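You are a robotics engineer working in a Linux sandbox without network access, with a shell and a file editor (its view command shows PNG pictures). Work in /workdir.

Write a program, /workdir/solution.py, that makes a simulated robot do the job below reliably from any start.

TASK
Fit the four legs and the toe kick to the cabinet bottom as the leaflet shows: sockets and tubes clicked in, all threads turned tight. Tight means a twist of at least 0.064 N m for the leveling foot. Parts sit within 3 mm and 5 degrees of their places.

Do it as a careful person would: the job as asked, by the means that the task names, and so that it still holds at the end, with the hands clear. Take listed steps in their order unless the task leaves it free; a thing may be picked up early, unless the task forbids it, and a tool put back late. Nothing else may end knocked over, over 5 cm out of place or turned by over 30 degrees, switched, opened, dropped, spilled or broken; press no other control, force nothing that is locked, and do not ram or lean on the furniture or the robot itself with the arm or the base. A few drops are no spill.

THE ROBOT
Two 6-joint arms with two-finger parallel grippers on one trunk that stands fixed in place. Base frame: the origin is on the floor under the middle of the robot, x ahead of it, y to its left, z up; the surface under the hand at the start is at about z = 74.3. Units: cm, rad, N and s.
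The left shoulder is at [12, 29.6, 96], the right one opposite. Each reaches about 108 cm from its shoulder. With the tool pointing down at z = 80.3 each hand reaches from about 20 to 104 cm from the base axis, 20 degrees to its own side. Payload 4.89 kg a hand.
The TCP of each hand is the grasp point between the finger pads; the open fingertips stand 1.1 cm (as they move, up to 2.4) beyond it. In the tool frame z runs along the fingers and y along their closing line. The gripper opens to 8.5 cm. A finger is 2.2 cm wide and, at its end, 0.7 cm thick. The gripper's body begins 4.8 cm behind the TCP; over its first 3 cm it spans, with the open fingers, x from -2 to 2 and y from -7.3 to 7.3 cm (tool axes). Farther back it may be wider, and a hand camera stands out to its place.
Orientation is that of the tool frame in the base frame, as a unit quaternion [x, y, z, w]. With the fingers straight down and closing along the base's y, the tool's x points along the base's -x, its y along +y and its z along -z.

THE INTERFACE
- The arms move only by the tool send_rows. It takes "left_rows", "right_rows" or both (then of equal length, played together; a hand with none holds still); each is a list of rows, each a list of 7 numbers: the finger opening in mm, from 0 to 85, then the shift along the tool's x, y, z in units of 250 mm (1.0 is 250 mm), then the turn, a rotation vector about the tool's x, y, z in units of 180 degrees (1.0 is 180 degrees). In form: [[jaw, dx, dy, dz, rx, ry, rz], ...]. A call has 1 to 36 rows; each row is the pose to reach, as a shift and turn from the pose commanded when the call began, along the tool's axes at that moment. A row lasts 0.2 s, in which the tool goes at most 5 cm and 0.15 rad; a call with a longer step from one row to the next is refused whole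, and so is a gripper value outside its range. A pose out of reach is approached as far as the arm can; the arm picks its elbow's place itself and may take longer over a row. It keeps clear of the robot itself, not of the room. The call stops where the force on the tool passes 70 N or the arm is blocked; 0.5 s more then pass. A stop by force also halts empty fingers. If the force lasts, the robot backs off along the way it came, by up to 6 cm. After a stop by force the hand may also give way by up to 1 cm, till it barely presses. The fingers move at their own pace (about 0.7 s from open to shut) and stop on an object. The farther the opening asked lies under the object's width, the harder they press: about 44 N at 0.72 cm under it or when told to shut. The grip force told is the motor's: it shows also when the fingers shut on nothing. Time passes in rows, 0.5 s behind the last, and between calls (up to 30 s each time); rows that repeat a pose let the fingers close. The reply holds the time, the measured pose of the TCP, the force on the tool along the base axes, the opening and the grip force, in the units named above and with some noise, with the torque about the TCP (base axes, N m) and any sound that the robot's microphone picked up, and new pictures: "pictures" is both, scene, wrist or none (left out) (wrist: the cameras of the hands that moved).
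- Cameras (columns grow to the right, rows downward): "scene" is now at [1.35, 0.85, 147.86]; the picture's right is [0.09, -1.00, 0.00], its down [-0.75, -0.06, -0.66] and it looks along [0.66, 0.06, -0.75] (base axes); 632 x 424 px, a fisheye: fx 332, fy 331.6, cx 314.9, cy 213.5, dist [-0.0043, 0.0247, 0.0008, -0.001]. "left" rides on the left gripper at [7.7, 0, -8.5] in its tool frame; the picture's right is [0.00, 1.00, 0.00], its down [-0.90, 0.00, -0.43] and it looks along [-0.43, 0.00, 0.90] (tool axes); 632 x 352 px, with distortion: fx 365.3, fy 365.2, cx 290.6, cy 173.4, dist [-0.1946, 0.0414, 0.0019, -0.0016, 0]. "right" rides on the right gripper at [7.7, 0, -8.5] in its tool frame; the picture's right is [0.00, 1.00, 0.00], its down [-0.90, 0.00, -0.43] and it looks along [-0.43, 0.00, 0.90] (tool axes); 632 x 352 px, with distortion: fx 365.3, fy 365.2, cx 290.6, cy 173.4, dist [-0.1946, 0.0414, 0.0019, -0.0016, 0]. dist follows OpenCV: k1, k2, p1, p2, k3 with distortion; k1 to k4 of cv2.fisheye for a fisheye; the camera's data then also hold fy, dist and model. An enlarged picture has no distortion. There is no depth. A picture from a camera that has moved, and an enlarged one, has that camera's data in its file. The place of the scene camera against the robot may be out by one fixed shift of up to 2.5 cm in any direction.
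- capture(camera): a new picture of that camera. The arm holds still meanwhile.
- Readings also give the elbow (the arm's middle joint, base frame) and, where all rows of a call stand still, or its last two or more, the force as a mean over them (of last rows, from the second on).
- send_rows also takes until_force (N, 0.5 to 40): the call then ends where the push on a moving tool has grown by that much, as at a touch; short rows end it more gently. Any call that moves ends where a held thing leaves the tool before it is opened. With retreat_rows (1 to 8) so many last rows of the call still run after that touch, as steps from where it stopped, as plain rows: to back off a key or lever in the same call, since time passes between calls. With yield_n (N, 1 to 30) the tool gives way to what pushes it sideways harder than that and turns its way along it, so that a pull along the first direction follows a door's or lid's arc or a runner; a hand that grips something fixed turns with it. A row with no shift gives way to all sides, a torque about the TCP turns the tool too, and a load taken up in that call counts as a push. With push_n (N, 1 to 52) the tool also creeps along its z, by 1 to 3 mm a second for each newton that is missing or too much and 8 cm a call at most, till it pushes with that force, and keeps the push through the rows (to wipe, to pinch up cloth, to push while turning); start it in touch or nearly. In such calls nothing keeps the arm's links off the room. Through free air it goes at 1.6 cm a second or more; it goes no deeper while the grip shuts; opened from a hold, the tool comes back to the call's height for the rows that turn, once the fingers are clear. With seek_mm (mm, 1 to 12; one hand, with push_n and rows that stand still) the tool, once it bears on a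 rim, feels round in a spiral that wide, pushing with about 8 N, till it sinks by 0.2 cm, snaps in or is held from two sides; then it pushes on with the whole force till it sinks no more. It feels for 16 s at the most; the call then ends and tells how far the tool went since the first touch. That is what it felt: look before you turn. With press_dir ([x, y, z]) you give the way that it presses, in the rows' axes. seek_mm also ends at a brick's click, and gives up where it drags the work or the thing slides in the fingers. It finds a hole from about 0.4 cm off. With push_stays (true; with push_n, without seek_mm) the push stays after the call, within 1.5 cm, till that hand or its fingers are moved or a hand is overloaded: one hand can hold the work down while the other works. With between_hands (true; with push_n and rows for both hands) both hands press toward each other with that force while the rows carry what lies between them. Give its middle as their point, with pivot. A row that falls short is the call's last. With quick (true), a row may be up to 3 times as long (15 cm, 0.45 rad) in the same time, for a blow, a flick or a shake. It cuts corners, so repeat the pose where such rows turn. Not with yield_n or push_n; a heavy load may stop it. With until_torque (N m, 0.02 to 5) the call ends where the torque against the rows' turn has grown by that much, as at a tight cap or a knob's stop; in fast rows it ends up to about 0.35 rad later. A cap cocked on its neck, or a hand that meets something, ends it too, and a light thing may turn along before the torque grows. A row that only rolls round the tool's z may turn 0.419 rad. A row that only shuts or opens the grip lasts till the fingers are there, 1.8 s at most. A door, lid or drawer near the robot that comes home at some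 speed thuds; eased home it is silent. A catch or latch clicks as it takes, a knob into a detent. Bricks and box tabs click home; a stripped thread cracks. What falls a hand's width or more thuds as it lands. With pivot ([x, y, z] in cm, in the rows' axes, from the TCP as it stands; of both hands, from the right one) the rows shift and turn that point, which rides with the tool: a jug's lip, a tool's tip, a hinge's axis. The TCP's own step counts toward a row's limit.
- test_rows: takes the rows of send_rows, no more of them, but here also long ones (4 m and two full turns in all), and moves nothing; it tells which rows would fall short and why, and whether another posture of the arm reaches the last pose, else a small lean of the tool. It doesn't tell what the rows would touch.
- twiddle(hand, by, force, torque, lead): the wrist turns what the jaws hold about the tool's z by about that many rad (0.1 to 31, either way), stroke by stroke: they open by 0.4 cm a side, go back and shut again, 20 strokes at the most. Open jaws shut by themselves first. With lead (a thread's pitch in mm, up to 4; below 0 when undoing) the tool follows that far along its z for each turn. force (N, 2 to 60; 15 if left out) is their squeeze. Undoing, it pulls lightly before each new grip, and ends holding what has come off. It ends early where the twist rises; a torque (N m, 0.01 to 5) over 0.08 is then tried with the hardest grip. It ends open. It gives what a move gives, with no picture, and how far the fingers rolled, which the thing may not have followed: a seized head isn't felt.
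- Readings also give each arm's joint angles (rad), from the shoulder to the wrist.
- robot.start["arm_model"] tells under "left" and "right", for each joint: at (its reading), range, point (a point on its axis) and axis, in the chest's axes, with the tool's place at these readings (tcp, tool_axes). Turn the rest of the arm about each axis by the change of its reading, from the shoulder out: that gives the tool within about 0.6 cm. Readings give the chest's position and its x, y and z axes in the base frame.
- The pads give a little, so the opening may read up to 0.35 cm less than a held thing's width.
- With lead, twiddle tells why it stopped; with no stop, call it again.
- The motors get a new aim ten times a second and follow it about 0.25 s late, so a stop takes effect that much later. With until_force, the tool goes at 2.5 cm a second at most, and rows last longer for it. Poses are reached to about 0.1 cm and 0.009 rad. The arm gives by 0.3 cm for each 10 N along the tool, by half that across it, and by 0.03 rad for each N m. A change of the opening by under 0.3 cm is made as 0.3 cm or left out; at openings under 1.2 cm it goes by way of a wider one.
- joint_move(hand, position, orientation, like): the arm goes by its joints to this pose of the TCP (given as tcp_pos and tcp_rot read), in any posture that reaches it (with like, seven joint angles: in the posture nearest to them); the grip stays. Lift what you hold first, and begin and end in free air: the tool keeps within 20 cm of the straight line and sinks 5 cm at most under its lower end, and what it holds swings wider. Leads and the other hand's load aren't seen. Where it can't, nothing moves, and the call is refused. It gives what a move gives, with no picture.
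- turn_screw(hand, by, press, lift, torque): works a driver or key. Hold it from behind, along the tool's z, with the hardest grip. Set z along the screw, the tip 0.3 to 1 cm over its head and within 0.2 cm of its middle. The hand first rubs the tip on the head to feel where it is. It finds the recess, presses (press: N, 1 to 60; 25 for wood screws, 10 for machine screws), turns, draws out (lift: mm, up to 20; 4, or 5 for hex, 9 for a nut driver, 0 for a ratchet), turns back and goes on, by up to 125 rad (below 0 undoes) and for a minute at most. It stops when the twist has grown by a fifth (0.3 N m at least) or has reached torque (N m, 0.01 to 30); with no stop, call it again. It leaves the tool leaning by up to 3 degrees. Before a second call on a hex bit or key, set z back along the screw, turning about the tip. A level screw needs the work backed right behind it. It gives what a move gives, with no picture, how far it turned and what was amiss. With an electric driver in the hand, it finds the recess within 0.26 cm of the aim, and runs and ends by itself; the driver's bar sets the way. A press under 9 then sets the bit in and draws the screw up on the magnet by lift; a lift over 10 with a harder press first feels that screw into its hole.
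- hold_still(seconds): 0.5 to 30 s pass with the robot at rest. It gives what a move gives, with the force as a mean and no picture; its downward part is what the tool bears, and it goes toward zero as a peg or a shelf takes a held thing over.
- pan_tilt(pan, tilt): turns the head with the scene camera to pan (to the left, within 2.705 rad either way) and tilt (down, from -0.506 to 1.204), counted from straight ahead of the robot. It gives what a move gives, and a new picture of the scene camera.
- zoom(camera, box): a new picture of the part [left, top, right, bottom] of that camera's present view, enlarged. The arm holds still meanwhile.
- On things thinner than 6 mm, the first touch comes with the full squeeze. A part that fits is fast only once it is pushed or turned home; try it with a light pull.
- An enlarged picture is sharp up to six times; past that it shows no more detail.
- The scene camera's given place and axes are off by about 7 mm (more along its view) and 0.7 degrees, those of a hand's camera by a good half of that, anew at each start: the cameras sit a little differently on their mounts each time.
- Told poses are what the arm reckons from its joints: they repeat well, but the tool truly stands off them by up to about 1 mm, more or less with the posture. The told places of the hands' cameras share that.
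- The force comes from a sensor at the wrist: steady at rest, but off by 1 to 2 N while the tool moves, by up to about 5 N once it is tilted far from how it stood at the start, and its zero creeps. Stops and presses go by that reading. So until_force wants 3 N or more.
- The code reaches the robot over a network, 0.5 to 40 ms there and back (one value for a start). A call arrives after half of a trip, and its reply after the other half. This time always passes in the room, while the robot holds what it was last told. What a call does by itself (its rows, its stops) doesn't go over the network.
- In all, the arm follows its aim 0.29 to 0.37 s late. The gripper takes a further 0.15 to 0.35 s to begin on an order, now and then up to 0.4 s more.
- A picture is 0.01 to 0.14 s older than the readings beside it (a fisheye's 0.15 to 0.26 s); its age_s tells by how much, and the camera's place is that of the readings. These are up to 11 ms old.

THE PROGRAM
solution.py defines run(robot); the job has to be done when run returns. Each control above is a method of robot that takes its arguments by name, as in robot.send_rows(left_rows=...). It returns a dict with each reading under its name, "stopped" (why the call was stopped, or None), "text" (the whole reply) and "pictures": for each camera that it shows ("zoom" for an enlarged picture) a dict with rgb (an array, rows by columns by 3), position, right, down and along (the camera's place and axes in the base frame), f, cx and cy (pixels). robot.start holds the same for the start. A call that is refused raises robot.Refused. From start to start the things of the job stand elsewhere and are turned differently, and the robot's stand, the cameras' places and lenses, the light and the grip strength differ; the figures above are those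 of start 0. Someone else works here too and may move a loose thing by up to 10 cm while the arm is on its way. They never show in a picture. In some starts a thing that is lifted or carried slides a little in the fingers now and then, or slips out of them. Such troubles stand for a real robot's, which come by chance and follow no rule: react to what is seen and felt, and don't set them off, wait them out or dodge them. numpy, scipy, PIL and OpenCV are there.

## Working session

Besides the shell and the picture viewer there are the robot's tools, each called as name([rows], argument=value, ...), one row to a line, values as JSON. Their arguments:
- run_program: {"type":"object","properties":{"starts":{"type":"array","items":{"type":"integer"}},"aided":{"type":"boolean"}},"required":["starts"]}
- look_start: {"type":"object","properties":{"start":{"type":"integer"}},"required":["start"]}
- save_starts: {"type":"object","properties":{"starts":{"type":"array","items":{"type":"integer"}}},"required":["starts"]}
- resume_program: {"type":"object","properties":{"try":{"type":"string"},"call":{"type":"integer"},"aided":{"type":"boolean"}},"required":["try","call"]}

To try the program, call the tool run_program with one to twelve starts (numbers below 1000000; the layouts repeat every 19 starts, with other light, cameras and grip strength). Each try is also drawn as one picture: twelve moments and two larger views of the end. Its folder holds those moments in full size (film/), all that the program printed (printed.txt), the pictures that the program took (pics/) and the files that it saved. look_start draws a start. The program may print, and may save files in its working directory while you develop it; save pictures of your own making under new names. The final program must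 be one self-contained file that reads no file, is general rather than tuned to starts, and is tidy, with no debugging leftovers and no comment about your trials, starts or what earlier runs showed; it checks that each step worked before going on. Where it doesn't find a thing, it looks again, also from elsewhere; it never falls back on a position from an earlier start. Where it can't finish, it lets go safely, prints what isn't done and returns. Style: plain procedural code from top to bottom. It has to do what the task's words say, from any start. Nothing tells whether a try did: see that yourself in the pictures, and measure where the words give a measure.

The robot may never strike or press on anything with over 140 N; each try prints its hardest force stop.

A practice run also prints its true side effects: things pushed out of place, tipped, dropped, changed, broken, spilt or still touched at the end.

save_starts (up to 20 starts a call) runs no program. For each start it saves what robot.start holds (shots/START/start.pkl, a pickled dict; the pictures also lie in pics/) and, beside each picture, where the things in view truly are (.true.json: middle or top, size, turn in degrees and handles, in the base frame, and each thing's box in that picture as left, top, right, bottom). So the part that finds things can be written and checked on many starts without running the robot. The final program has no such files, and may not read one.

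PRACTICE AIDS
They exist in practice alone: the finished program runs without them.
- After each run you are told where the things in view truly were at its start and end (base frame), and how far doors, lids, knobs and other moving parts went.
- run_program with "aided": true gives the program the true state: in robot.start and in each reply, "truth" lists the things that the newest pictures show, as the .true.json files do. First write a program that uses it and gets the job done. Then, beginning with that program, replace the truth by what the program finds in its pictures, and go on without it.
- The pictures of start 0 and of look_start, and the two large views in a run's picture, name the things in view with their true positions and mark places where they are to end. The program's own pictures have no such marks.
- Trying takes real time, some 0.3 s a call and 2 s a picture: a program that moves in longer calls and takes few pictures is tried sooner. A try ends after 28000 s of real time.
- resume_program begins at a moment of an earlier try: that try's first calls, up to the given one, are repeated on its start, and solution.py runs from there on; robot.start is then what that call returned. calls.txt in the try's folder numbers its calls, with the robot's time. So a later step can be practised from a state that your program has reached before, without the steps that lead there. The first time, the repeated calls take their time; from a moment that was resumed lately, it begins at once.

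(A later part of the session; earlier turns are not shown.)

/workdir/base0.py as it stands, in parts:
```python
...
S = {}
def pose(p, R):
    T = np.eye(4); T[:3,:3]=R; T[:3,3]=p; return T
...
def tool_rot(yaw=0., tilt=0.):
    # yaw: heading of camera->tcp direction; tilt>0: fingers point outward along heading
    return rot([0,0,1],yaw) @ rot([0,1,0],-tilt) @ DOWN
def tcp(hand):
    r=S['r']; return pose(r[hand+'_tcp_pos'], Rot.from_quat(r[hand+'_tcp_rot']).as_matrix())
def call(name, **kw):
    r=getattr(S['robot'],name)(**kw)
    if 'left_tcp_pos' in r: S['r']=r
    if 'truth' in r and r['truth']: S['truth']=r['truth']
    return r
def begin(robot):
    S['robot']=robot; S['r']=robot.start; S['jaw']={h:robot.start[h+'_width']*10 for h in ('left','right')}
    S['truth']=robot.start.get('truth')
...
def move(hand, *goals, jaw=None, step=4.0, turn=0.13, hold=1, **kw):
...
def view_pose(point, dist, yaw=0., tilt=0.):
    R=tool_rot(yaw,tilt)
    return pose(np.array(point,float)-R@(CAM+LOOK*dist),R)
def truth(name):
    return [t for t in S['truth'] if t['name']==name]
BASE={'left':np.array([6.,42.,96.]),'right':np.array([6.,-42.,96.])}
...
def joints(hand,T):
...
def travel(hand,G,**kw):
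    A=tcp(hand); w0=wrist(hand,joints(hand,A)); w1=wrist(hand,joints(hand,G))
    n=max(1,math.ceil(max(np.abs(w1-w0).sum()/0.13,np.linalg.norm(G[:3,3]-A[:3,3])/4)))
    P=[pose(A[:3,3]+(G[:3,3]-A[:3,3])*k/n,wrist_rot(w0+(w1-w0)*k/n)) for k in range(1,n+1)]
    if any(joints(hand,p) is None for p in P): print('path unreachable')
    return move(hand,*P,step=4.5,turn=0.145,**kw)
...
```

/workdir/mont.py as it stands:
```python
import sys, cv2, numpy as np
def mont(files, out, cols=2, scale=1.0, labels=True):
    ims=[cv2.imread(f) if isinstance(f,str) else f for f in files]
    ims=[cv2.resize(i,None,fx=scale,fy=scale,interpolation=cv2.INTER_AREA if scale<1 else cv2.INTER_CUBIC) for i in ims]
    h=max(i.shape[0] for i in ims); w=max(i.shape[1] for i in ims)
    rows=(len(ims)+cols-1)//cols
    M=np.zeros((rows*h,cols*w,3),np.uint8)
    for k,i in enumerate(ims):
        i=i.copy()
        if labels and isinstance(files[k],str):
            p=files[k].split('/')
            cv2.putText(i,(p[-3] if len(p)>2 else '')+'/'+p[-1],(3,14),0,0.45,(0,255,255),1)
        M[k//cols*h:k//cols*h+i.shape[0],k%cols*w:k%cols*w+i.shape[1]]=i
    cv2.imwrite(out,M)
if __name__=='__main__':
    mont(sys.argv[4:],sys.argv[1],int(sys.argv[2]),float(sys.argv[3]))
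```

```bash
cd /workdir; d=$(ls -d runs/* | tail -1); head -c -1900 $d/printed.txt; python3 mont.py tmp/a.png 3 0.8 $(ls $d/pics/*.png | tail -5)
```

```text
twiddle {'by': 25, 'torque': 0.075, 'lead': 4} dt 78 q 0.003 [56.31, -3.64, 87.74] F [-0.1, 0.0, 0.0] T [0.02, 0.0, 0.0] w 7.46 ['fingers rolled: 16.092', 'strokes: 8', 'stopped: the twist at the wrist rose to the torque asked for']
    ('leveling foot', [56.3, -3.7, 85.3], 67.0, 0, [83.6, 87.0])
twiddle {'by': 3, 'torque': 0.1, 'lead': 4} dt 14 q 0.077 [56.31, -3.65, 87.78] F [0.3, 0.1, 0.6] T [0.02, 0.04, -0.01] w 7.46 ['fingers rolled: 0.017', 'strokes: 2', 'stopped: the twist at the wrist rose to the torque asked for']
    ('leveling foot', [56.3, -3.7, 85.3], 61.0, 0, [83.6, 87.0])
twiddle {'by': 3, 'torque': 0.13, 'lead': 4} dt 14 q 0.194 [56.32, -3.65, 87.8] F [0.4, 0.3, 0.9] T [-0.01, 0.04, -0.01] w 7.46 ['fingers rolled: 0.017', 'strokes: 2', 'stopped: the twist at the wrist rose to the torque asked for']
    ('leveling foot', [56.3, -3.6, 85.3], 58.0, 0, [83.6, 87.0])
press 15 [56.24, 16.05, 88.05] F [-1.0, -1.5, 16.1] T [-0.15, 0.18, 0.01] w 1.57 []
press 25 [56.23, 16.03, 87.95] F [-4.0, -4.1, 24.5] T [-0.23, 0.24, 0.02] w 1.61 ['heard: snap']
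clip gripped [56.26, 15.92, 81.24] F [0.3, 0.3, 1.0] T [-0.03, 0.06, -0.01] w 4.3 []
free turn [56.26, 15.92, 81.24] F [0.4, 0.4, 0.7] T [-0.03, 0.05, 0.0] w 4.3 []
    ('toe kick clip', [55.4, 15.9, 79.9], -86.0, 0, [78.7, 81.0])
push 5 [56.27, 15.92, 81.23] F [-0.3, -0.4, 4.4] T [-0.06, 0.1, 0.0] w 4.3 []
eased [56.26, 15.92, 81.23] F [0.4, 0.2, 3.1] T [-0.06, 0.11, 0.0] w 4.3 []
after 5 turn [56.26, 15.92, 81.23] F [-0.6, -0.2, 3.5] T [0.04, -0.04, -0.01] w 4.3 []
    ('toe kick clip', [55.4, 15.9, 79.9], -86.0, 0, [78.7, 81.0])
pull [56.26, 15.89, 81.52] F [0.2, 0.1, 0.0] T [0.01, 0.04, -0.02] w 4.3 []
push 15 [56.27, 15.92, 81.24] F [-3.0, -3.1, 14.7] T [-0.05, 0.11, 0.0] w 4.3 []
eased [56.27, 15.92, 81.24] F [-1.3, -1.5, 6.4] T [0.03, 0.07, 0.0] w 4.3 []
after 15 turn [56.28, 15.96, 81.24] F [-0.2, -0.4, 4.5] T [0.03, 0.09, -0.03] w 4.3 []
    ('toe kick clip', [55.4, 15.9, 79.9], -86.0, 0, [78.7, 81.0])
pull [56.29, 15.95, 81.35] F [0.5, -0.5, 0.0] T [0.09, 0.07, -0.02] w 4.3 []
push 30 [56.3, 15.97, 81.22] F [-6.2, -6.6, 30.6] T [-0.16, 0.26, -0.01] w 4.3 []
eased [56.29, 15.97, 81.22] F [-0.1, -1.4, 11.9] T [-0.09, 0.09, -0.01] w 4.3 []
after 30 turn [56.25, 16.02, 81.22] F [-3.0, -1.9, 12.5] T [-0.15, 0.1, -0.13] w 4.3 []
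    ('toe kick clip', [55.4, 16.0, 79.9], -86.0, 0, [78.7, 81.0])
pull [56.29, 15.98, 81.22] F [-1.4, -0.9, 4.2] T [-0.08, 0.01, 0.03] w 4.3 []
seek [70.66, -3.98, 88.59] F [1.4, 0.2, 0.7] T [-0.04, 0.16, -0.02] w 5.08 ['the right tool went since the first touch: [-0.08, -0.32, 0.0]', 'stopped in row 3 (right hand): it sank and bears again, or is held from two sides;  is now the measured one']
twiddle {'by': 25, 'torque': 0.1, 'lead': 4} dt 70 q 2.616 [70.58, -4.03, 87.6] F [0.3, -0.1, 0.2] T [0.04, 0.05, 0.0] w 7.38 ['fingers rolled: 17.977', 'strokes: 7']
    ('leveling foot', [70.6, -4.0, 85.6], 25.0, 0, [83.8, 87.3])
twiddle {'by': 25, 'torque': 0.1, 'lead': 4} dt 38 q -0.611 [70.46, -3.94, 87.41] F [0.2, 0.5, 0.1] T [-0.04, 0.05, 0.0] w 7.38 ['fingers rolled: 4.032', 'strokes: 4', 'stopped: the twist at the wrist rose to the torque asked for']
    ('leveling foot', [70.3, -4.0, 85.3], 164.0, 0, [83.6, 87.0])
own [70.48, -3.94, 87.44] F [0.1, 0.2, 0.2] T [-0.03, 0.01, 0.09] w 5.08 []
own [70.48, -3.95, 87.43] F [0.2, -0.1, 0.0] T [0.0, 0.03, 0.1] w 5.08 []
own [70.49, -3.96, 87.43] F [0.3, -0.1, 0.2] T [0.0, 0.04, 0.1] w 5.08 []
own [70.49, -3.96, 87.43] F [0.6, -0.2, 0.3] T [0.02, 0.06, 0.3] w 5.08 []
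own [70.52, -3.93
```

View /workdir/tmp/a.png

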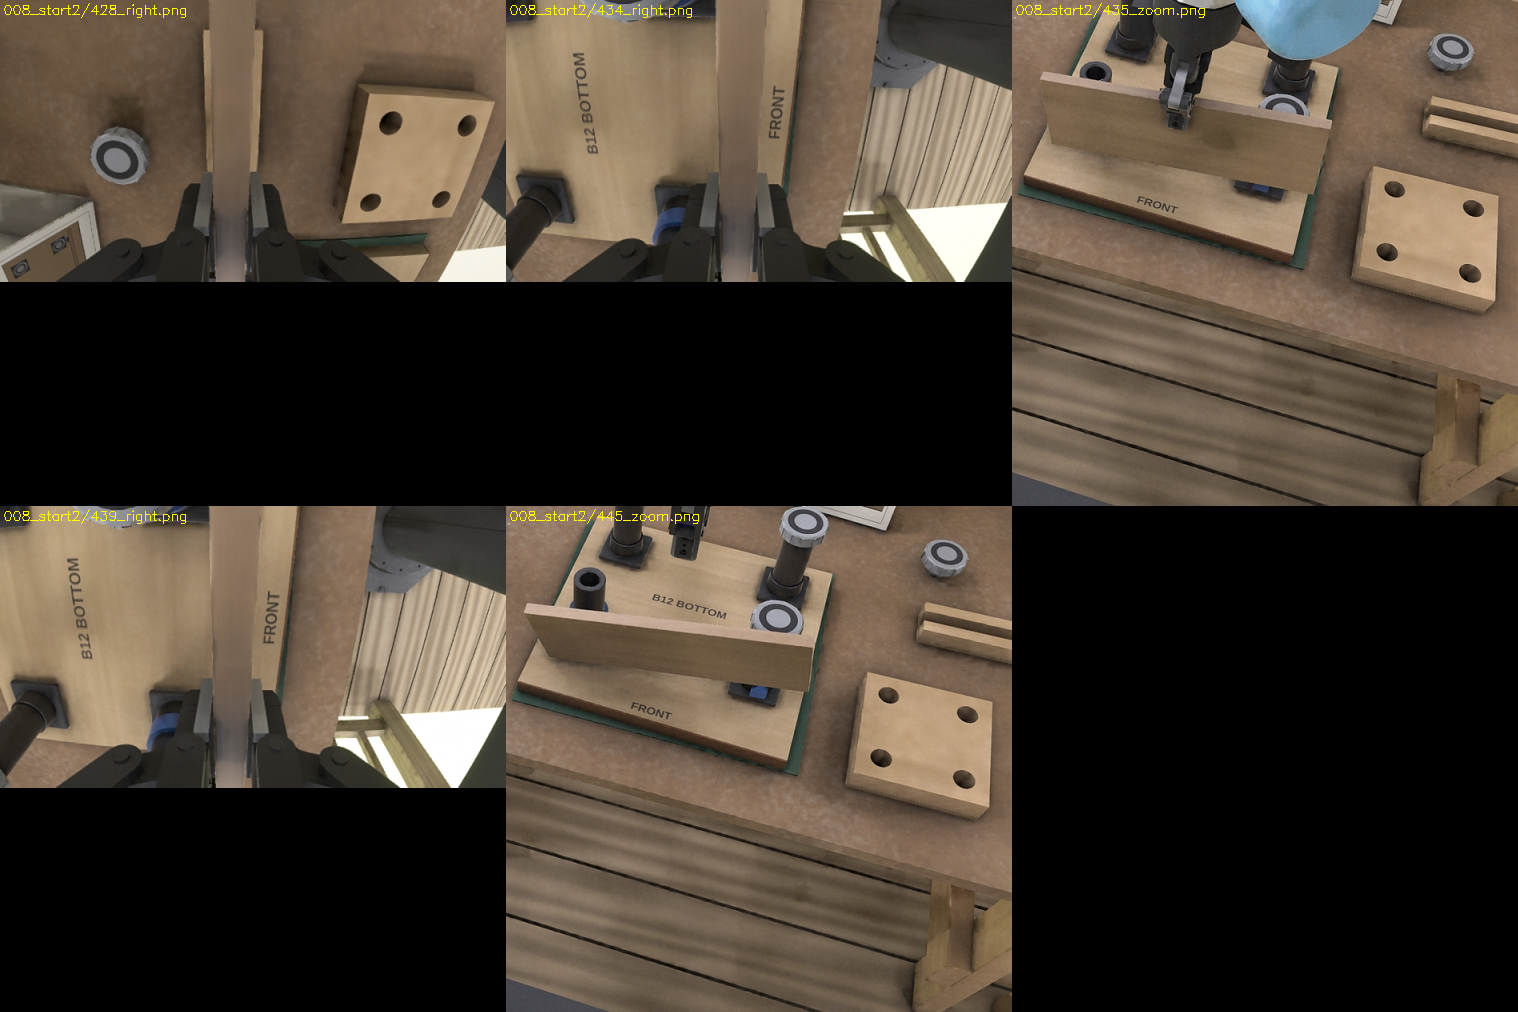

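```bash
cd /workdir; cat > e7.py <<'EOF'
def run(robot):
    begin(robot)
    log=[]
    def keep(tag,r):
        log.append((tag,{k:v for k,v in r.items()},tcp('left'),tcp('right')))
    P=np.array(truth('cabinet bottom panel')[0]['centre'])+[1,0,0.9]
    park={'left':pose([42,42,118],tool_rot(0,0.)),'right':pose([42,-42,118],tool_rot(0,0))}
    move('right',park['right'],step=4.8); move('left',park['left'],step=4.8)
    r=call('pan_tilt',pan=math.atan2(P[1],P[0]),tilt=0.8); keep('scene',r)
    p=r['pictures']['scene']
    def pix(X):
        q=np.array([p['right'],p['down'],p['along']])@(np.array(X)-p['position']); rr=math.hypot(q[0],q[1]); th=math.atan2(rr,q[2])
        return np.array([p['cx'],p['cy']])+p['f']*th*q[:2]/rr
    for dy,s in ((0,60),(35,100),(-35,100)):
        u=pix(P+[3 if dy else 0,dy,0]); keep('zoom',call('zoom',camera='scene',box=[u[0]-s,u[1]-s,u[0]+s,u[1]+s]))
    T0=list(S['truth'])+[t for l in log for t in l[1]['truth']]
    for h in ('left','right'):
        b=math.atan2(P[1]-BASE[h][1],P[0]-6)
        for yaw,tilt in ((-1.2,0),(0,0.3),(1.2,0)):
            for back in range(0,30,2):
                G=view_pose(P-back*np.array([math.cos(b),math.sin(b),0]),33,b+yaw,tilt)
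                q=joints(h,G)
                if q is not None and q[3]>0.3: break
            travel(h,G); keep('cal'+h,call('capture',camera=h)); print(h,back)
        for name in (['leg socket','leg tube'] if h=='left' else ['toe kick clip','leveling foot','toe kick board']):
            L=[t for t in T0 if t['name']==name]
            L.sort(key=lambda t:-t['tilt'])
            c=np.array(L[0]['centre']); b=math.atan2(c[1]-BASE[h][1],c[0]-6)
            for tilt in np.arange(0,0.9,0.1):
                R=tool_rot(b,tilt); G=pose(c-R[:,2]*15,R); q=joints(h,G)
                if q is not None and q[3]>0.3: break
            G[2,3]=max(G[2,3],91)
            travel(h,G); keep(name,call('capture',camera=h))
        travel(h,park[h])
    pickle.dump(log,open('log.pkl','wb'))
EOF
cat base0.py e7.py > solution.py
```

```text
(no output)
```

run_program(starts=[3,4,6,7,9,10,14,15], aided=true)

```text
start 3: the program crashed; ended at 0 s after 1 calls; force stops 0; side effects: none; picture: runs/009_start3/film.png
truly, at the start (base frame, cm): toe kick clip middle [51.4, -32.1, 75.2], turned 152.0 degrees; toe kick clip middle [69.2, -32.1, 75.2], turned -108.0 degrees; toe kick board middle [76.4, -16.5, 79.5], turned -90.0 degrees; leg socket middle [75.5, 39.3, 75.8], turned -176.0 degrees; leg tube middle [82.7, 50.5, 75.7], turned -71.0 degrees; leveling foot middle [60.1, -31.0, 75.7], turned 47.0 degrees; leg socket middle [52.3, 55.8, 75.8], turned -18.0 degrees; leg tube middle [84.9, 18.8, 75.7], turned 70.0 degrees; leveling foot middle [50.7, -19.5, 75.7], turned -173.0 degrees; leg socket middle [67.5, 55.5, 75.8], turned 121.0 degrees; leg tube middle [72.0, 67.6, 75.7], turned 115.0 degrees; leveling foot middle [87.5, -16.8, 75.7], turned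 -95.0 degrees; leg socket middle [67.0, 38.2, 75.8], turned 4.0 degrees; leg tube middle [55.8, 45.9, 75.7], turned -28.0 degrees; leveling foot middle [67.5, -17.9, 75.7], turned 134.0 degrees; cabinet bottom panel middle [66.5, 16.0, 75.2], turned -90.0 degrees
truly, at the end (base frame, cm): toe kick clip middle [51.4, -32.1, 75.2], turned 152.0 degrees; toe kick clip middle [69.2, -32.1, 75.2], turned -108.0 degrees; toe kick board middle [76.4, -16.5, 79.5], turned -90.0 degrees; leg socket middle [75.5, 39.3, 75.8], turned -176.0 degrees; leg tube middle [82.7, 50.5, 75.7], turned -71.0 degrees; leveling foot middle [60.1, -31.0, 75.7], turned 47.0 degrees; leg socket middle [52.3, 55.8, 75.8], turned -18.0 degrees; leg tube middle [84.9, 18.8, 75.7], turned 70.0 degrees; leveling foot middle [50.7, -19.5, 75.7], turned -173.0 degrees; leg socket middle [67.5, 55.5, 75.8], turned 121.0 degrees; leg tube middle [72.0, 67.6, 75.7], turned 115.0 degrees; leveling foot middle [87.5, -16.8, 75.7], turned -95.0 degrees; leg socket middle [67.0, 38.2, 75.8], turned 4.0 degrees; leg tube middle [55.8, 45.9, 75.7], turned -28.0 degrees; leveling foot middle [67.5, -17.9, 75.7], turned 134.0 degrees; cabinet bottom panel middle [66.5, 16.0, 75.2], turned -90.0 degrees
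Traceback (most recent call last):
  File "solution.py", line 114, in run
    move('right',park['right'],step=4.8); move('left',park['left'],step=4.8)
    ~~~~^^^^^^^^^^^^^^^^^^^^^^^^^^^^^^^^
  File "solution.py", line 40, in move
    r=call('send_rows',**{hand+'_rows':[row(A,p,S['jaw'][hand]) for p in part]},**kw)
  File "solution.py", line 18, in call
    r=getattr(S['robot'],name)(**kw)
Refused: 85.1 is not a number from 0 to 85

start 4: the program crashed; ended at 0 s after 1 calls; force stops 0; side effects: none; picture: runs/009_start4/film.png
truly, at the start (base frame, cm): toe kick clip middle [79.7, -18.9, 75.2], turned 47.0 degrees; toe kick clip middle [78.9, -30.8, 75.2], turned 145.0 degrees; toe kick board middle [86.4, -16.5, 79.5], turned -90.0 degrees; leg socket middle [85.5, 44.4, 75.8], turned 4.0 degrees; leg tube middle [82.9, 37.9, 75.7], turned 1.0 degrees; leveling foot middle [78.9, -7.8, 76.5], turned 87.0 degrees; leg socket middle [71.3, 67.7, 75.8], turned -169.0 degrees; leg tube middle [70.3, 59.5, 75.7], turned 11.0 degrees; leveling foot middle [58.4, -21.9, 75.7], turned 18.0 degrees; leg socket middle [98.0, 51.7, 75.8], turned 170.0 degrees; leg tube middle [94.9, 40.2, 75.7], turned -29.0 degrees; leveling foot middle [70.0, -23.8, 75.7], turned -177.0 degrees; leg socket middle [76.8, 47.5, 75.8], turned -82.0 degrees; leg tube middle [66.1, 46.1, 75.7], turned 31.0 degrees; leveling foot middle [68.4, -37.5, 75.7], turned -67.0 degrees; cabinet bottom panel middle [76.5, 16.0, 75.2], turned -90.0 degrees
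truly, at the end (base frame, cm): toe kick clip middle [79.7, -18.9, 75.2], turned 47.0 degrees; toe kick clip middle [78.9, -30.8, 75.2], turned 145.0 degrees; toe kick board middle [86.4, -16.5, 79.5], turned -90.0 degrees; leg socket middle [85.5, 44.4, 75.8], turned 4.0 degrees; leg tube middle [82.9, 37.9, 75.7], turned 1.0 degrees; leveling foot middle [78.9, -7.8, 76.5], turned 87.0 degrees; leg socket middle [71.3, 67.7, 75.8], turned -169.0 degrees; leg tube middle [70.3, 59.5, 75.7], turned 11.0 degrees; leveling foot middle [58.4, -21.9, 75.7], turned 18.0 degrees; leg socket middle [98.0, 51.7, 75.8], turned 170.0 degrees; leg tube middle [94.9, 40.2, 75.7], turned -29.0 degrees; leveling foot middle [70.0, -23.8, 75.7], turned -177.0 degrees; leg socket middle [76.8, 47.5, 75.8], turned -82.0 degrees; leg tube middle [66.1, 46.1, 75.7], turned 31.0 degrees; leveling foot middle [68.4, -37.5, 75.7], turned -67.0 degrees; cabinet bottom panel middle [76.5, 16.0, 75.2], turned -90.0 degrees
Traceback (most recent call last):
  File "solution.py", line 114, in run
    move('right',park['right'],step=4.8); move('left',park['left'],step=4.8)
    ~~~~^^^^^^^^^^^^^^^^^^^^^^^^^^^^^^^^
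  File "solution.py", line 40, in move
    r=call('send_rows',**{hand+'_rows':[row(A,p,S['jaw'][hand]) for p in part]},**kw)
  File "solution.py", line 18, in call
    r=getattr(S['robot'],name)(**kw)
Refused: 85.19999999999999 is not a number from 0 to 85

start 6: the program crashed; ended at 0 s after 1 calls; force stops 0; side effects: none; picture: runs/009_start6/film.png
truly, at the start (base frame, cm): toe kick clip middle [69.8, -39.9, 75.2], turned -42.0 degrees; toe kick board middle [86.4, -31.5, 79.5], turned -90.0 degrees; leg socket middle [76.8, 49.5, 75.8], turned 151.0 degrees; leg tube middle [85.7, 40.3, 75.7], turned -66.0 degrees; leveling foot middle [60.0, -23.1, 75.7], turned 100.0 degrees; leg socket middle [108.6, 25.2, 75.8], turned -156.0 degrees; leg tube middle [95.7, 24.7, 75.7], turned 34.0 degrees; leveling foot middle [78.6, -21.2, 75.7], turned 27.0 degrees; leg socket middle [68.2, 22.2, 75.8], turned -166.0 degrees; leg tube middle [84.1, 29.4, 75.7], turned 56.0 degrees; leveling foot middle [93.4, -22.1, 75.7], turned 121.0 degrees; leg socket middle [74.4, 35.8, 75.8], turned 49.0 degrees; leg tube middle [63.0, 41.3, 75.7], turned 75.0 degrees; leveling foot middle [78.9, -32.4, 75.7], turned -168.0 degrees; cabinet bottom panel middle [76.5, 1.0, 75.2], turned -90.0 degrees
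truly, at the end (base frame, cm): toe kick clip middle [69.8, -39.9, 75.2], turned -42.0 degrees; toe kick board middle [86.4, -31.5, 79.5], turned -90.0 degrees; leg socket middle [76.8, 49.5, 75.8], turned 151.0 degrees; leg tube middle [85.7, 40.3, 75.7], turned -66.0 degrees; leveling foot middle [60.0, -23.1, 75.7], turned 100.0 degrees; leg socket middle [108.6, 25.2, 75.8], turned -156.0 degrees; leg tube middle [95.7, 24.7, 75.7], turned 34.0 degrees; leveling foot middle [78.6, -21.2, 75.7], turned 27.0 degrees; leg socket middle [68.2, 22.2, 75.8], turned -166.0 degrees; leg tube middle [84.1, 29.4, 75.7], turned 56.0 degrees; leveling foot middle [93.4, -22.1, 75.7], turned 121.0 degrees; leg socket middle [74.4, 35.8, 75.8], turned 49.0 degrees; leg tube middle [63.0, 41.3, 75.7], turned 75.0 degrees; leveling foot middle [78.9, -32.4, 75.7], turned -168.0 degrees; cabinet bottom panel middle [76.5, 1.0, 75.2], turned -90.0 degrees
Traceback (most recent call last):
  File "solution.py", line 114, in run
    move('right',park['right'],step=4.8); move('left',park['left'],step=4.8)
    ~~~~^^^^^^^^^^^^^^^^^^^^^^^^^^^^^^^^
  File "solution.py", line 40, in move
    r=call('send_rows',**{hand+'_rows':[row(A,p,S['jaw'][hand]) for p in part]},**kw)
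  File "solution.py", line 18, in call
    r=getattr(S['robot'],name)(**kw)
Refused: 85.19999999999999 is not a number from 0 to 85

start 7: the program crashed; ended at 0 s after 1 calls; force stops 0; side effects: none; picture: runs/009_start7/film.png
truly, at the start (base frame, cm): toe kick clip middle [76.8, -46.0, 75.2], turned 175.0 degrees; toe kick clip middle [85.5, -34.1, 75.2], turned -164.0 degrees; toe kick board middle [91.4, -31.5, 79.5], turned -90.0 degrees; leg socket middle [73.9, 22.9, 75.8], turned 50.0 degrees; leg tube middle [85.5, 30.5, 75.7], turned 17.0 degrees; leveling foot middle [63.8, -20.6, 75.7], turned -30.0 degrees; leg socket middle [75.2, 31.9, 75.8], turned -105.0 degrees; leg tube middle [84.7, 22.9, 75.7], turned -157.0 degrees; leveling foot middle [85.2, -26.0, 75.7], turned -164.0 degrees; leg socket middle [85.7, 39.6, 75.8], turned -27.0 degrees; leg tube middle [104.6, 23.2, 75.7], turned 119.0 degrees; leveling foot middle [71.0, -18.0, 75.7], turned -175.0 degrees; leg socket middle [100.6, 47.8, 75.8], turned 168.0 degrees; leg tube middle [68.9, 44.2, 75.7], turned -128.0 degrees; leveling foot middle [64.3, -35.9, 76.5], turned 138.0 degrees; cabinet bottom panel middle [81.5, 1.0, 75.2], turned -90.0 degrees
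truly, at the end (base frame, cm): toe kick clip middle [76.8, -46.0, 75.2], turned 175.0 degrees; toe kick clip middle [85.5, -34.1, 75.2], turned -164.0 degrees; toe kick board middle [91.4, -31.5, 79.5], turned -90.0 degrees; leg socket middle [73.9, 22.9, 75.8], turned 50.0 degrees; leg tube middle [85.5, 30.5, 75.7], turned 17.0 degrees; leveling foot middle [63.8, -20.6, 75.7], turned -30.0 degrees; leg socket middle [75.2, 31.9, 75.8], turned -105.0 degrees; leg tube middle [84.7, 22.9, 75.7], turned -157.0 degrees; leveling foot middle [85.2, -26.0, 75.7], turned -164.0 degrees; leg socket middle [85.7, 39.6, 75.8], turned -27.0 degrees; leg tube middle [104.6, 23.2, 75.7], turned 119.0 degrees; leveling foot middle [71.0, -18.0, 75.7], turned -175.0 degrees; leg socket middle [100.6, 47.8, 75.8], turned 168.0 degrees; leg tube middle [68.9, 44.2, 75.7], turned -128.0 degrees; leveling foot middle [64.3, -35.9, 76.5], turned 138.0 degrees; cabinet bottom panel middle [81.5, 1.0, 75.2], turned -90.0 degrees
Traceback (most recent call last):
  File "solution.py", line 114, in run
    move('right',park['right'],step=4.8); move('left',park['left'],step=4.8)
    ~~~~^^^^^^^^^^^^^^^^^^^^^^^^^^^^^^^^
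  File "solution.py", line 40, in move
    r=call('send_rows',**{hand+'_rows':[row(A,p,S['jaw'][hand]) for p in part]},**kw)
  File "solution.py", line 18, in call
    r=getattr(S['robot'],name)(**kw)
Refused: 85.1 is not a number from 0 to 85

start 9: the program ran to its end; ended at 48 s after 30 calls; force stops 0; side effects: none; picture: runs/009_start9/film.png
truly, at the start (base frame, cm): toe kick clip middle [65.8, -23.9, 75.2], turned 88.0 degrees; toe kick clip middle [68.6, -35.1, 75.2], turned 24.0 degrees; toe kick board middle [91.4, -16.5, 79.5], turned -90.0 degrees; leg socket middle [67.6, 63.5, 75.8], turned 99.0 degrees; leg tube middle [67.0, 40.1, 75.7], turned -10.0 degrees; leveling foot middle [69.4, -7.4, 76.7], turned -90.0 degrees; leg socket middle [69.6, 53.1, 75.8], turned -96.0 degrees; leg tube middle [77.1, 66.1, 75.7], turned -159.0 degrees; leveling foot middle [78.2, -22.7, 75.7], turned -76.0 degrees; leg socket middle [88.3, 52.4, 75.8], turned 164.0 degrees; leg tube middle [80.4, 39.6, 75.7], turned 107.0 degrees; leveling foot middle [61.8, 1.2, 75.7], turned 71.0 degrees; leg socket middle [103.1, 38.6, 75.8], turned 91.0 degrees; leg tube middle [105.6, 55.6, 75.7], turned 83.0 degrees; leveling foot middle [83.9, -10.6, 75.7], turned 64.0 degrees; cabinet bottom panel middle [81.5, 16.0, 75.2], turned -90.0 degrees
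truly, at the end (base frame, cm): toe kick clip middle [65.8, -23.9, 75.2], turned 88.0 degrees; toe kick clip middle [68.6, -35.1, 75.2], turned 24.0 degrees; toe kick board middle [91.4, -16.5, 79.5], turned -90.0 degrees; leg socket middle [67.6, 63.5, 75.8], turned 99.0 degrees; leg tube middle [67.0, 40.1, 75.7], turned -10.0 degrees; leveling foot middle [69.4, -7.4, 76.7], turned -90.0 degrees; leg socket middle [69.6, 53.1, 75.8], turned -96.0 degrees; leg tube middle [77.1, 66.1, 75.7], turned -159.0 degrees; leveling foot middle [78.2, -22.7, 75.7], turned -76.0 degrees; leg socket middle [88.3, 52.4, 75.8], turned 164.0 degrees; leg tube middle [80.4, 39.6, 75.7], turned 107.0 degrees; leveling foot middle [61.8, 1.2, 75.7], turned 71.0 degrees; leg socket middle [103.1, 38.6, 75.8], turned 91.0 degrees; leg tube middle [105.6, 55.6, 75.7], turned 83.0 degrees; leveling foot middle [83.9, -10.6, 75.7], turned 64.0 degrees
left 0
left 0
left 0
right 8
right 0
right 8

start 10: the program crashed; ended at 0 s after 1 calls; force stops 0; side effects: none; picture: runs/009_start10/film.png
truly, at the start (base frame, cm): toe kick clip middle [78.8, -48.2, 75.2], turned 89.0 degrees; toe kick board middle [91.4, -36.5, 79.5], turned -90.0 degrees; leg socket middle [72.0, 21.9, 75.8], turned 11.0 degrees; leg tube middle [79.8, 23.5, 75.7], turned 77.0 degrees; leveling foot middle [69.8, -42.8, 75.7], turned 88.0 degrees; leg socket middle [75.3, 39.8, 75.8], turned 172.0 degrees; leg tube middle [84.2, 39.9, 75.7], turned -72.0 degrees; leveling foot middle [103.6, -28.4, 75.7], turned 159.0 degrees; leg socket middle [63.5, 8.2, 75.8], turned 88.0 degrees; leg tube middle [81.1, 14.2, 75.7], turned -13.0 degrees; leveling foot middle [85.2, -25.1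, 75.7], turned 19.0 degrees; leg socket middle [93.6, 17.4, 75.8], turned -55.0 degrees; leg tube middle [100.7, 21.4, 75.7], turned 70.0 degrees; leveling foot middle [72.7, -56.2, 75.7], turned 54.0 degrees; cabinet bottom panel middle [81.5, -4.0, 75.2], turned -90.0 degrees
truly, at the end (base frame, cm): toe kick clip middle [78.8, -48.2, 75.2], turned 89.0 degrees; toe kick board middle [91.4, -36.5, 79.5], turned -90.0 degrees; leg socket middle [72.0, 21.9, 75.8], turned 11.0 degrees; leg tube middle [79.8, 23.5, 75.7], turned 77.0 degrees; leveling foot middle [69.8, -42.8, 75.7], turned 88.0 degrees; leg socket middle [75.3, 39.8, 75.8], turned 172.0 degrees; leg tube middle [84.2, 39.9, 75.7], turned -72.0 degrees; leveling foot middle [103.6, -28.4, 75.7], turned 159.0 degrees; leg socket middle [63.5, 8.2, 75.8], turned 88.0 degrees; leg tube middle [81.1, 14.2, 75.7], turned -13.0 degrees; leveling foot middle [85.2, -25.1, 75.7], turned 19.0 degrees; leg socket middle [93.6, 17.4, 75.8], turned -55.0 degrees; leg tube middle [100.7, 21.4, 75.7], turned 70.0 degrees; leveling foot middle [72.7, -56.2, 75.7], turned 54.0 degrees; cabinet bottom panel middle [81.5, -4.0, 75.2], turned -90.0 degrees
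Traceback (most recent call last):
  File "solution.py", line 114, in run
    move('right',park['right'],step=4.8); move('left',park['left'],step=4.8)
    ~~~~^^^^^^^^^^^^^^^^^^^^^^^^^^^^^^^^
  File "solution.py", line 40, in move
    r=call('send_rows',**{hand+'_rows':[row(A,p,S['jaw'][hand]) for p in part]},**kw)
  File "solution.py", line 18, in call
    r=getattr(S['robot'],name)(**kw)
Refused: 85.1 is not a number from 0 to 85

start 14: the program crashed; ended at 0 s after 1 calls; force stops 0; side effects: none; picture: runs/009_start14/film.png
truly, at the start (base frame, cm): toe kick clip middle [63.7, -46.5, 75.2], turned -84.0 degrees; toe kick clip middle [50.1, -34.2, 75.2], turned 54.0 degrees; toe kick board middle [76.4, -26.5, 79.5], turned -90.0 degrees; leg socket middle [55.1, 36.9, 75.8], turned -1.0 degrees; leg tube middle [69.6, 33.6, 75.7], turned -73.0 degrees; leveling foot middle [52.1, -13.0, 75.7], turned -13.0 degrees; leg socket middle [70.3, 43.4, 75.8], turned -154.0 degrees; leg tube middle [84.5, 44.9, 75.7], turned -54.0 degrees; leveling foot middle [83.1, -30.3, 75.7], turned -20.0 degrees; leg socket middle [89.3, 37.2, 75.8], turned 82.0 degrees; leg tube middle [74.2, 57.0, 75.7], turned -86.0 degrees; leveling foot middle [68.4, -16.2, 75.7], turned 69.0 degrees; leg socket middle [80.5, 31.6, 75.8], turned 95.0 degrees; leg tube middle [84.2, 51.3, 75.7], turned 2.0 degrees; leveling foot middle [64.3, -29.9, 75.7], turned 159.0 degrees; cabinet bottom panel middle [66.5, 6.0, 75.2], turned -90.0 degrees
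truly, at the end (base frame, cm): toe kick clip middle [63.7, -46.5, 75.2], turned -84.0 degrees; toe kick clip middle [50.1, -34.2, 75.2], turned 54.0 degrees; toe kick board middle [76.4, -26.5, 79.5], turned -90.0 degrees; leg socket middle [55.1, 36.9, 75.8], turned -1.0 degrees; leg tube middle [69.6, 33.6, 75.7], turned -73.0 degrees; leveling foot middle [52.1, -13.0, 75.7], turned -13.0 degrees; leg socket middle [70.3, 43.4, 75.8], turned -154.0 degrees; leg tube middle [84.5, 44.9, 75.7], turned -54.0 degrees; leveling foot middle [83.1, -30.3, 75.7], turned -20.0 degrees; leg socket middle [89.3, 37.2, 75.8], turned 82.0 degrees; leg tube middle [74.2, 57.0, 75.7], turned -86.0 degrees; leveling foot middle [68.4, -16.2, 75.7], turned 69.0 degrees; leg socket middle [80.5, 31.6, 75.8], turned 95.0 degrees; leg tube middle [84.2, 51.3, 75.7], turned 2.0 degrees; leveling foot middle [64.3, -29.9, 75.7], turned 159.0 degrees; cabinet bottom panel middle [66.5, 6.0, 75.2], turned -90.0 degrees
Traceback (most recent call last):
  File "solution.py", line 114, in run
    move('right',park['right'],step=4.8); move('left',park['left'],step=4.8)
    ~~~~^^^^^^^^^^^^^^^^^^^^^^^^^^^^^^^^
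  File "solution.py", line 40, in move
    r=call('send_rows',**{hand+'_rows':[row(A,p,S['jaw'][hand]) for p in part]},**kw)
  File "solution.py", line 18, in call
    r=getattr(S['robot'],name)(**kw)
Refused: 85.3 is not a number from 0 to 85

start 15: the program crashed; ended at 0 s after 1 calls; force stops 0; side effects: none; picture: runs/009_start15/film.png
truly, at the start (base frame, cm): toe kick clip middle [67.2, -47.1, 75.2], turned -68.0 degrees; toe kick clip middle [49.7, -39.1, 75.2], turned 44.0 degrees; toe kick board middle [76.4, -26.5, 79.5], turned -90.0 degrees; leg socket middle [68.2, 35.4, 75.8], turned 71.0 degrees; leg tube middle [73.6, 46.0, 75.7], turned 58.0 degrees; leveling foot middle [49.3, -18.7, 75.7], turned 80.0 degrees; leg socket middle [48.1, 30.6, 75.8], turned 0.0 degrees; leg tube middle [56.3, 32.1, 75.7], turned -148.0 degrees; leveling foot middle [59.3, -33.9, 75.7], turned -127.0 degrees; leg socket middle [84.5, 57.3, 75.8], turned 132.0 degrees; leg tube middle [73.1, 27.6, 75.7], turned 170.0 degrees; leveling foot middle [70.3, -17.0, 75.7], turned -161.0 degrees; leg socket middle [83.5, 39.2, 75.8], turned 173.0 degrees; leg tube middle [52.5, 45.4, 75.7], turned -142.0 degrees; leveling foot middle [69.4, -26.0, 75.7], turned -23.0 degrees; cabinet bottom panel middle [66.5, 6.0, 75.2], turned -90.0 degrees
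truly, at the end (base frame, cm): toe kick clip middle [67.2, -47.1, 75.2], turned -68.0 degrees; toe kick clip middle [49.7, -39.1, 75.2], turned 44.0 degrees; toe kick board middle [76.4, -26.5, 79.5], turned -90.0 degrees; leg socket middle [68.2, 35.4, 75.8], turned 71.0 degrees; leg tube middle [73.6, 46.0, 75.7], turned 58.0 degrees; leveling foot middle [49.3, -18.7, 75.7], turned 80.0 degrees; leg socket middle [48.1, 30.6, 75.8], turned 0.0 degrees; leg tube middle [56.3, 32.1, 75.7], turned -148.0 degrees; leveling foot middle [59.3, -33.9, 75.7], turned -127.0 degrees; leg socket middle [84.5, 57.3, 75.8], turned 132.0 degrees; leg tube middle [73.1, 27.6, 75.7], turned 170.0 degrees; leveling foot middle [70.3, -17.0, 75.7], turned -161.0 degrees; leg socket middle [83.5, 39.2, 75.8], turned 173.0 degrees; leg tube middle [52.5, 45.4, 75.7], turned -142.0 degrees; leveling foot middle [69.4, -26.0, 75.7], turned -23.0 degrees; cabinet bottom panel middle [66.5, 6.0, 75.2], turned -90.0 degrees
Traceback (most recent call last):
  File "solution.py", line 114, in run
    move('right',park['right'],step=4.8); move('left',park['left'],step=4.8)
    ~~~~^^^^^^^^^^^^^^^^^^^^^^^^^^^^^^^^
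  File "solution.py", line 40, in move
    r=call('send_rows',**{hand+'_rows':[row(A,p,S['jaw'][hand]) for p in part]},**kw)
  File "solution.py", line 18, in call
    r=getattr(S['robot'],name)(**kw)
Refused: 85.19999999999999 is not a number from 0 to 85
```

```bash
cd /workdir; ls -l --time-style=full-iso runs/*/log.pkl
```

```text
-rw-r--r-- 1 agent agent 19985208 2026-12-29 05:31:28.505406415 +0000 runs/004_start2/log.pkl
-rw-r--r-- 1 agent agent 11788199 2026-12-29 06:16:13.985847691 +0000 runs/009_start9/log.pkl
```

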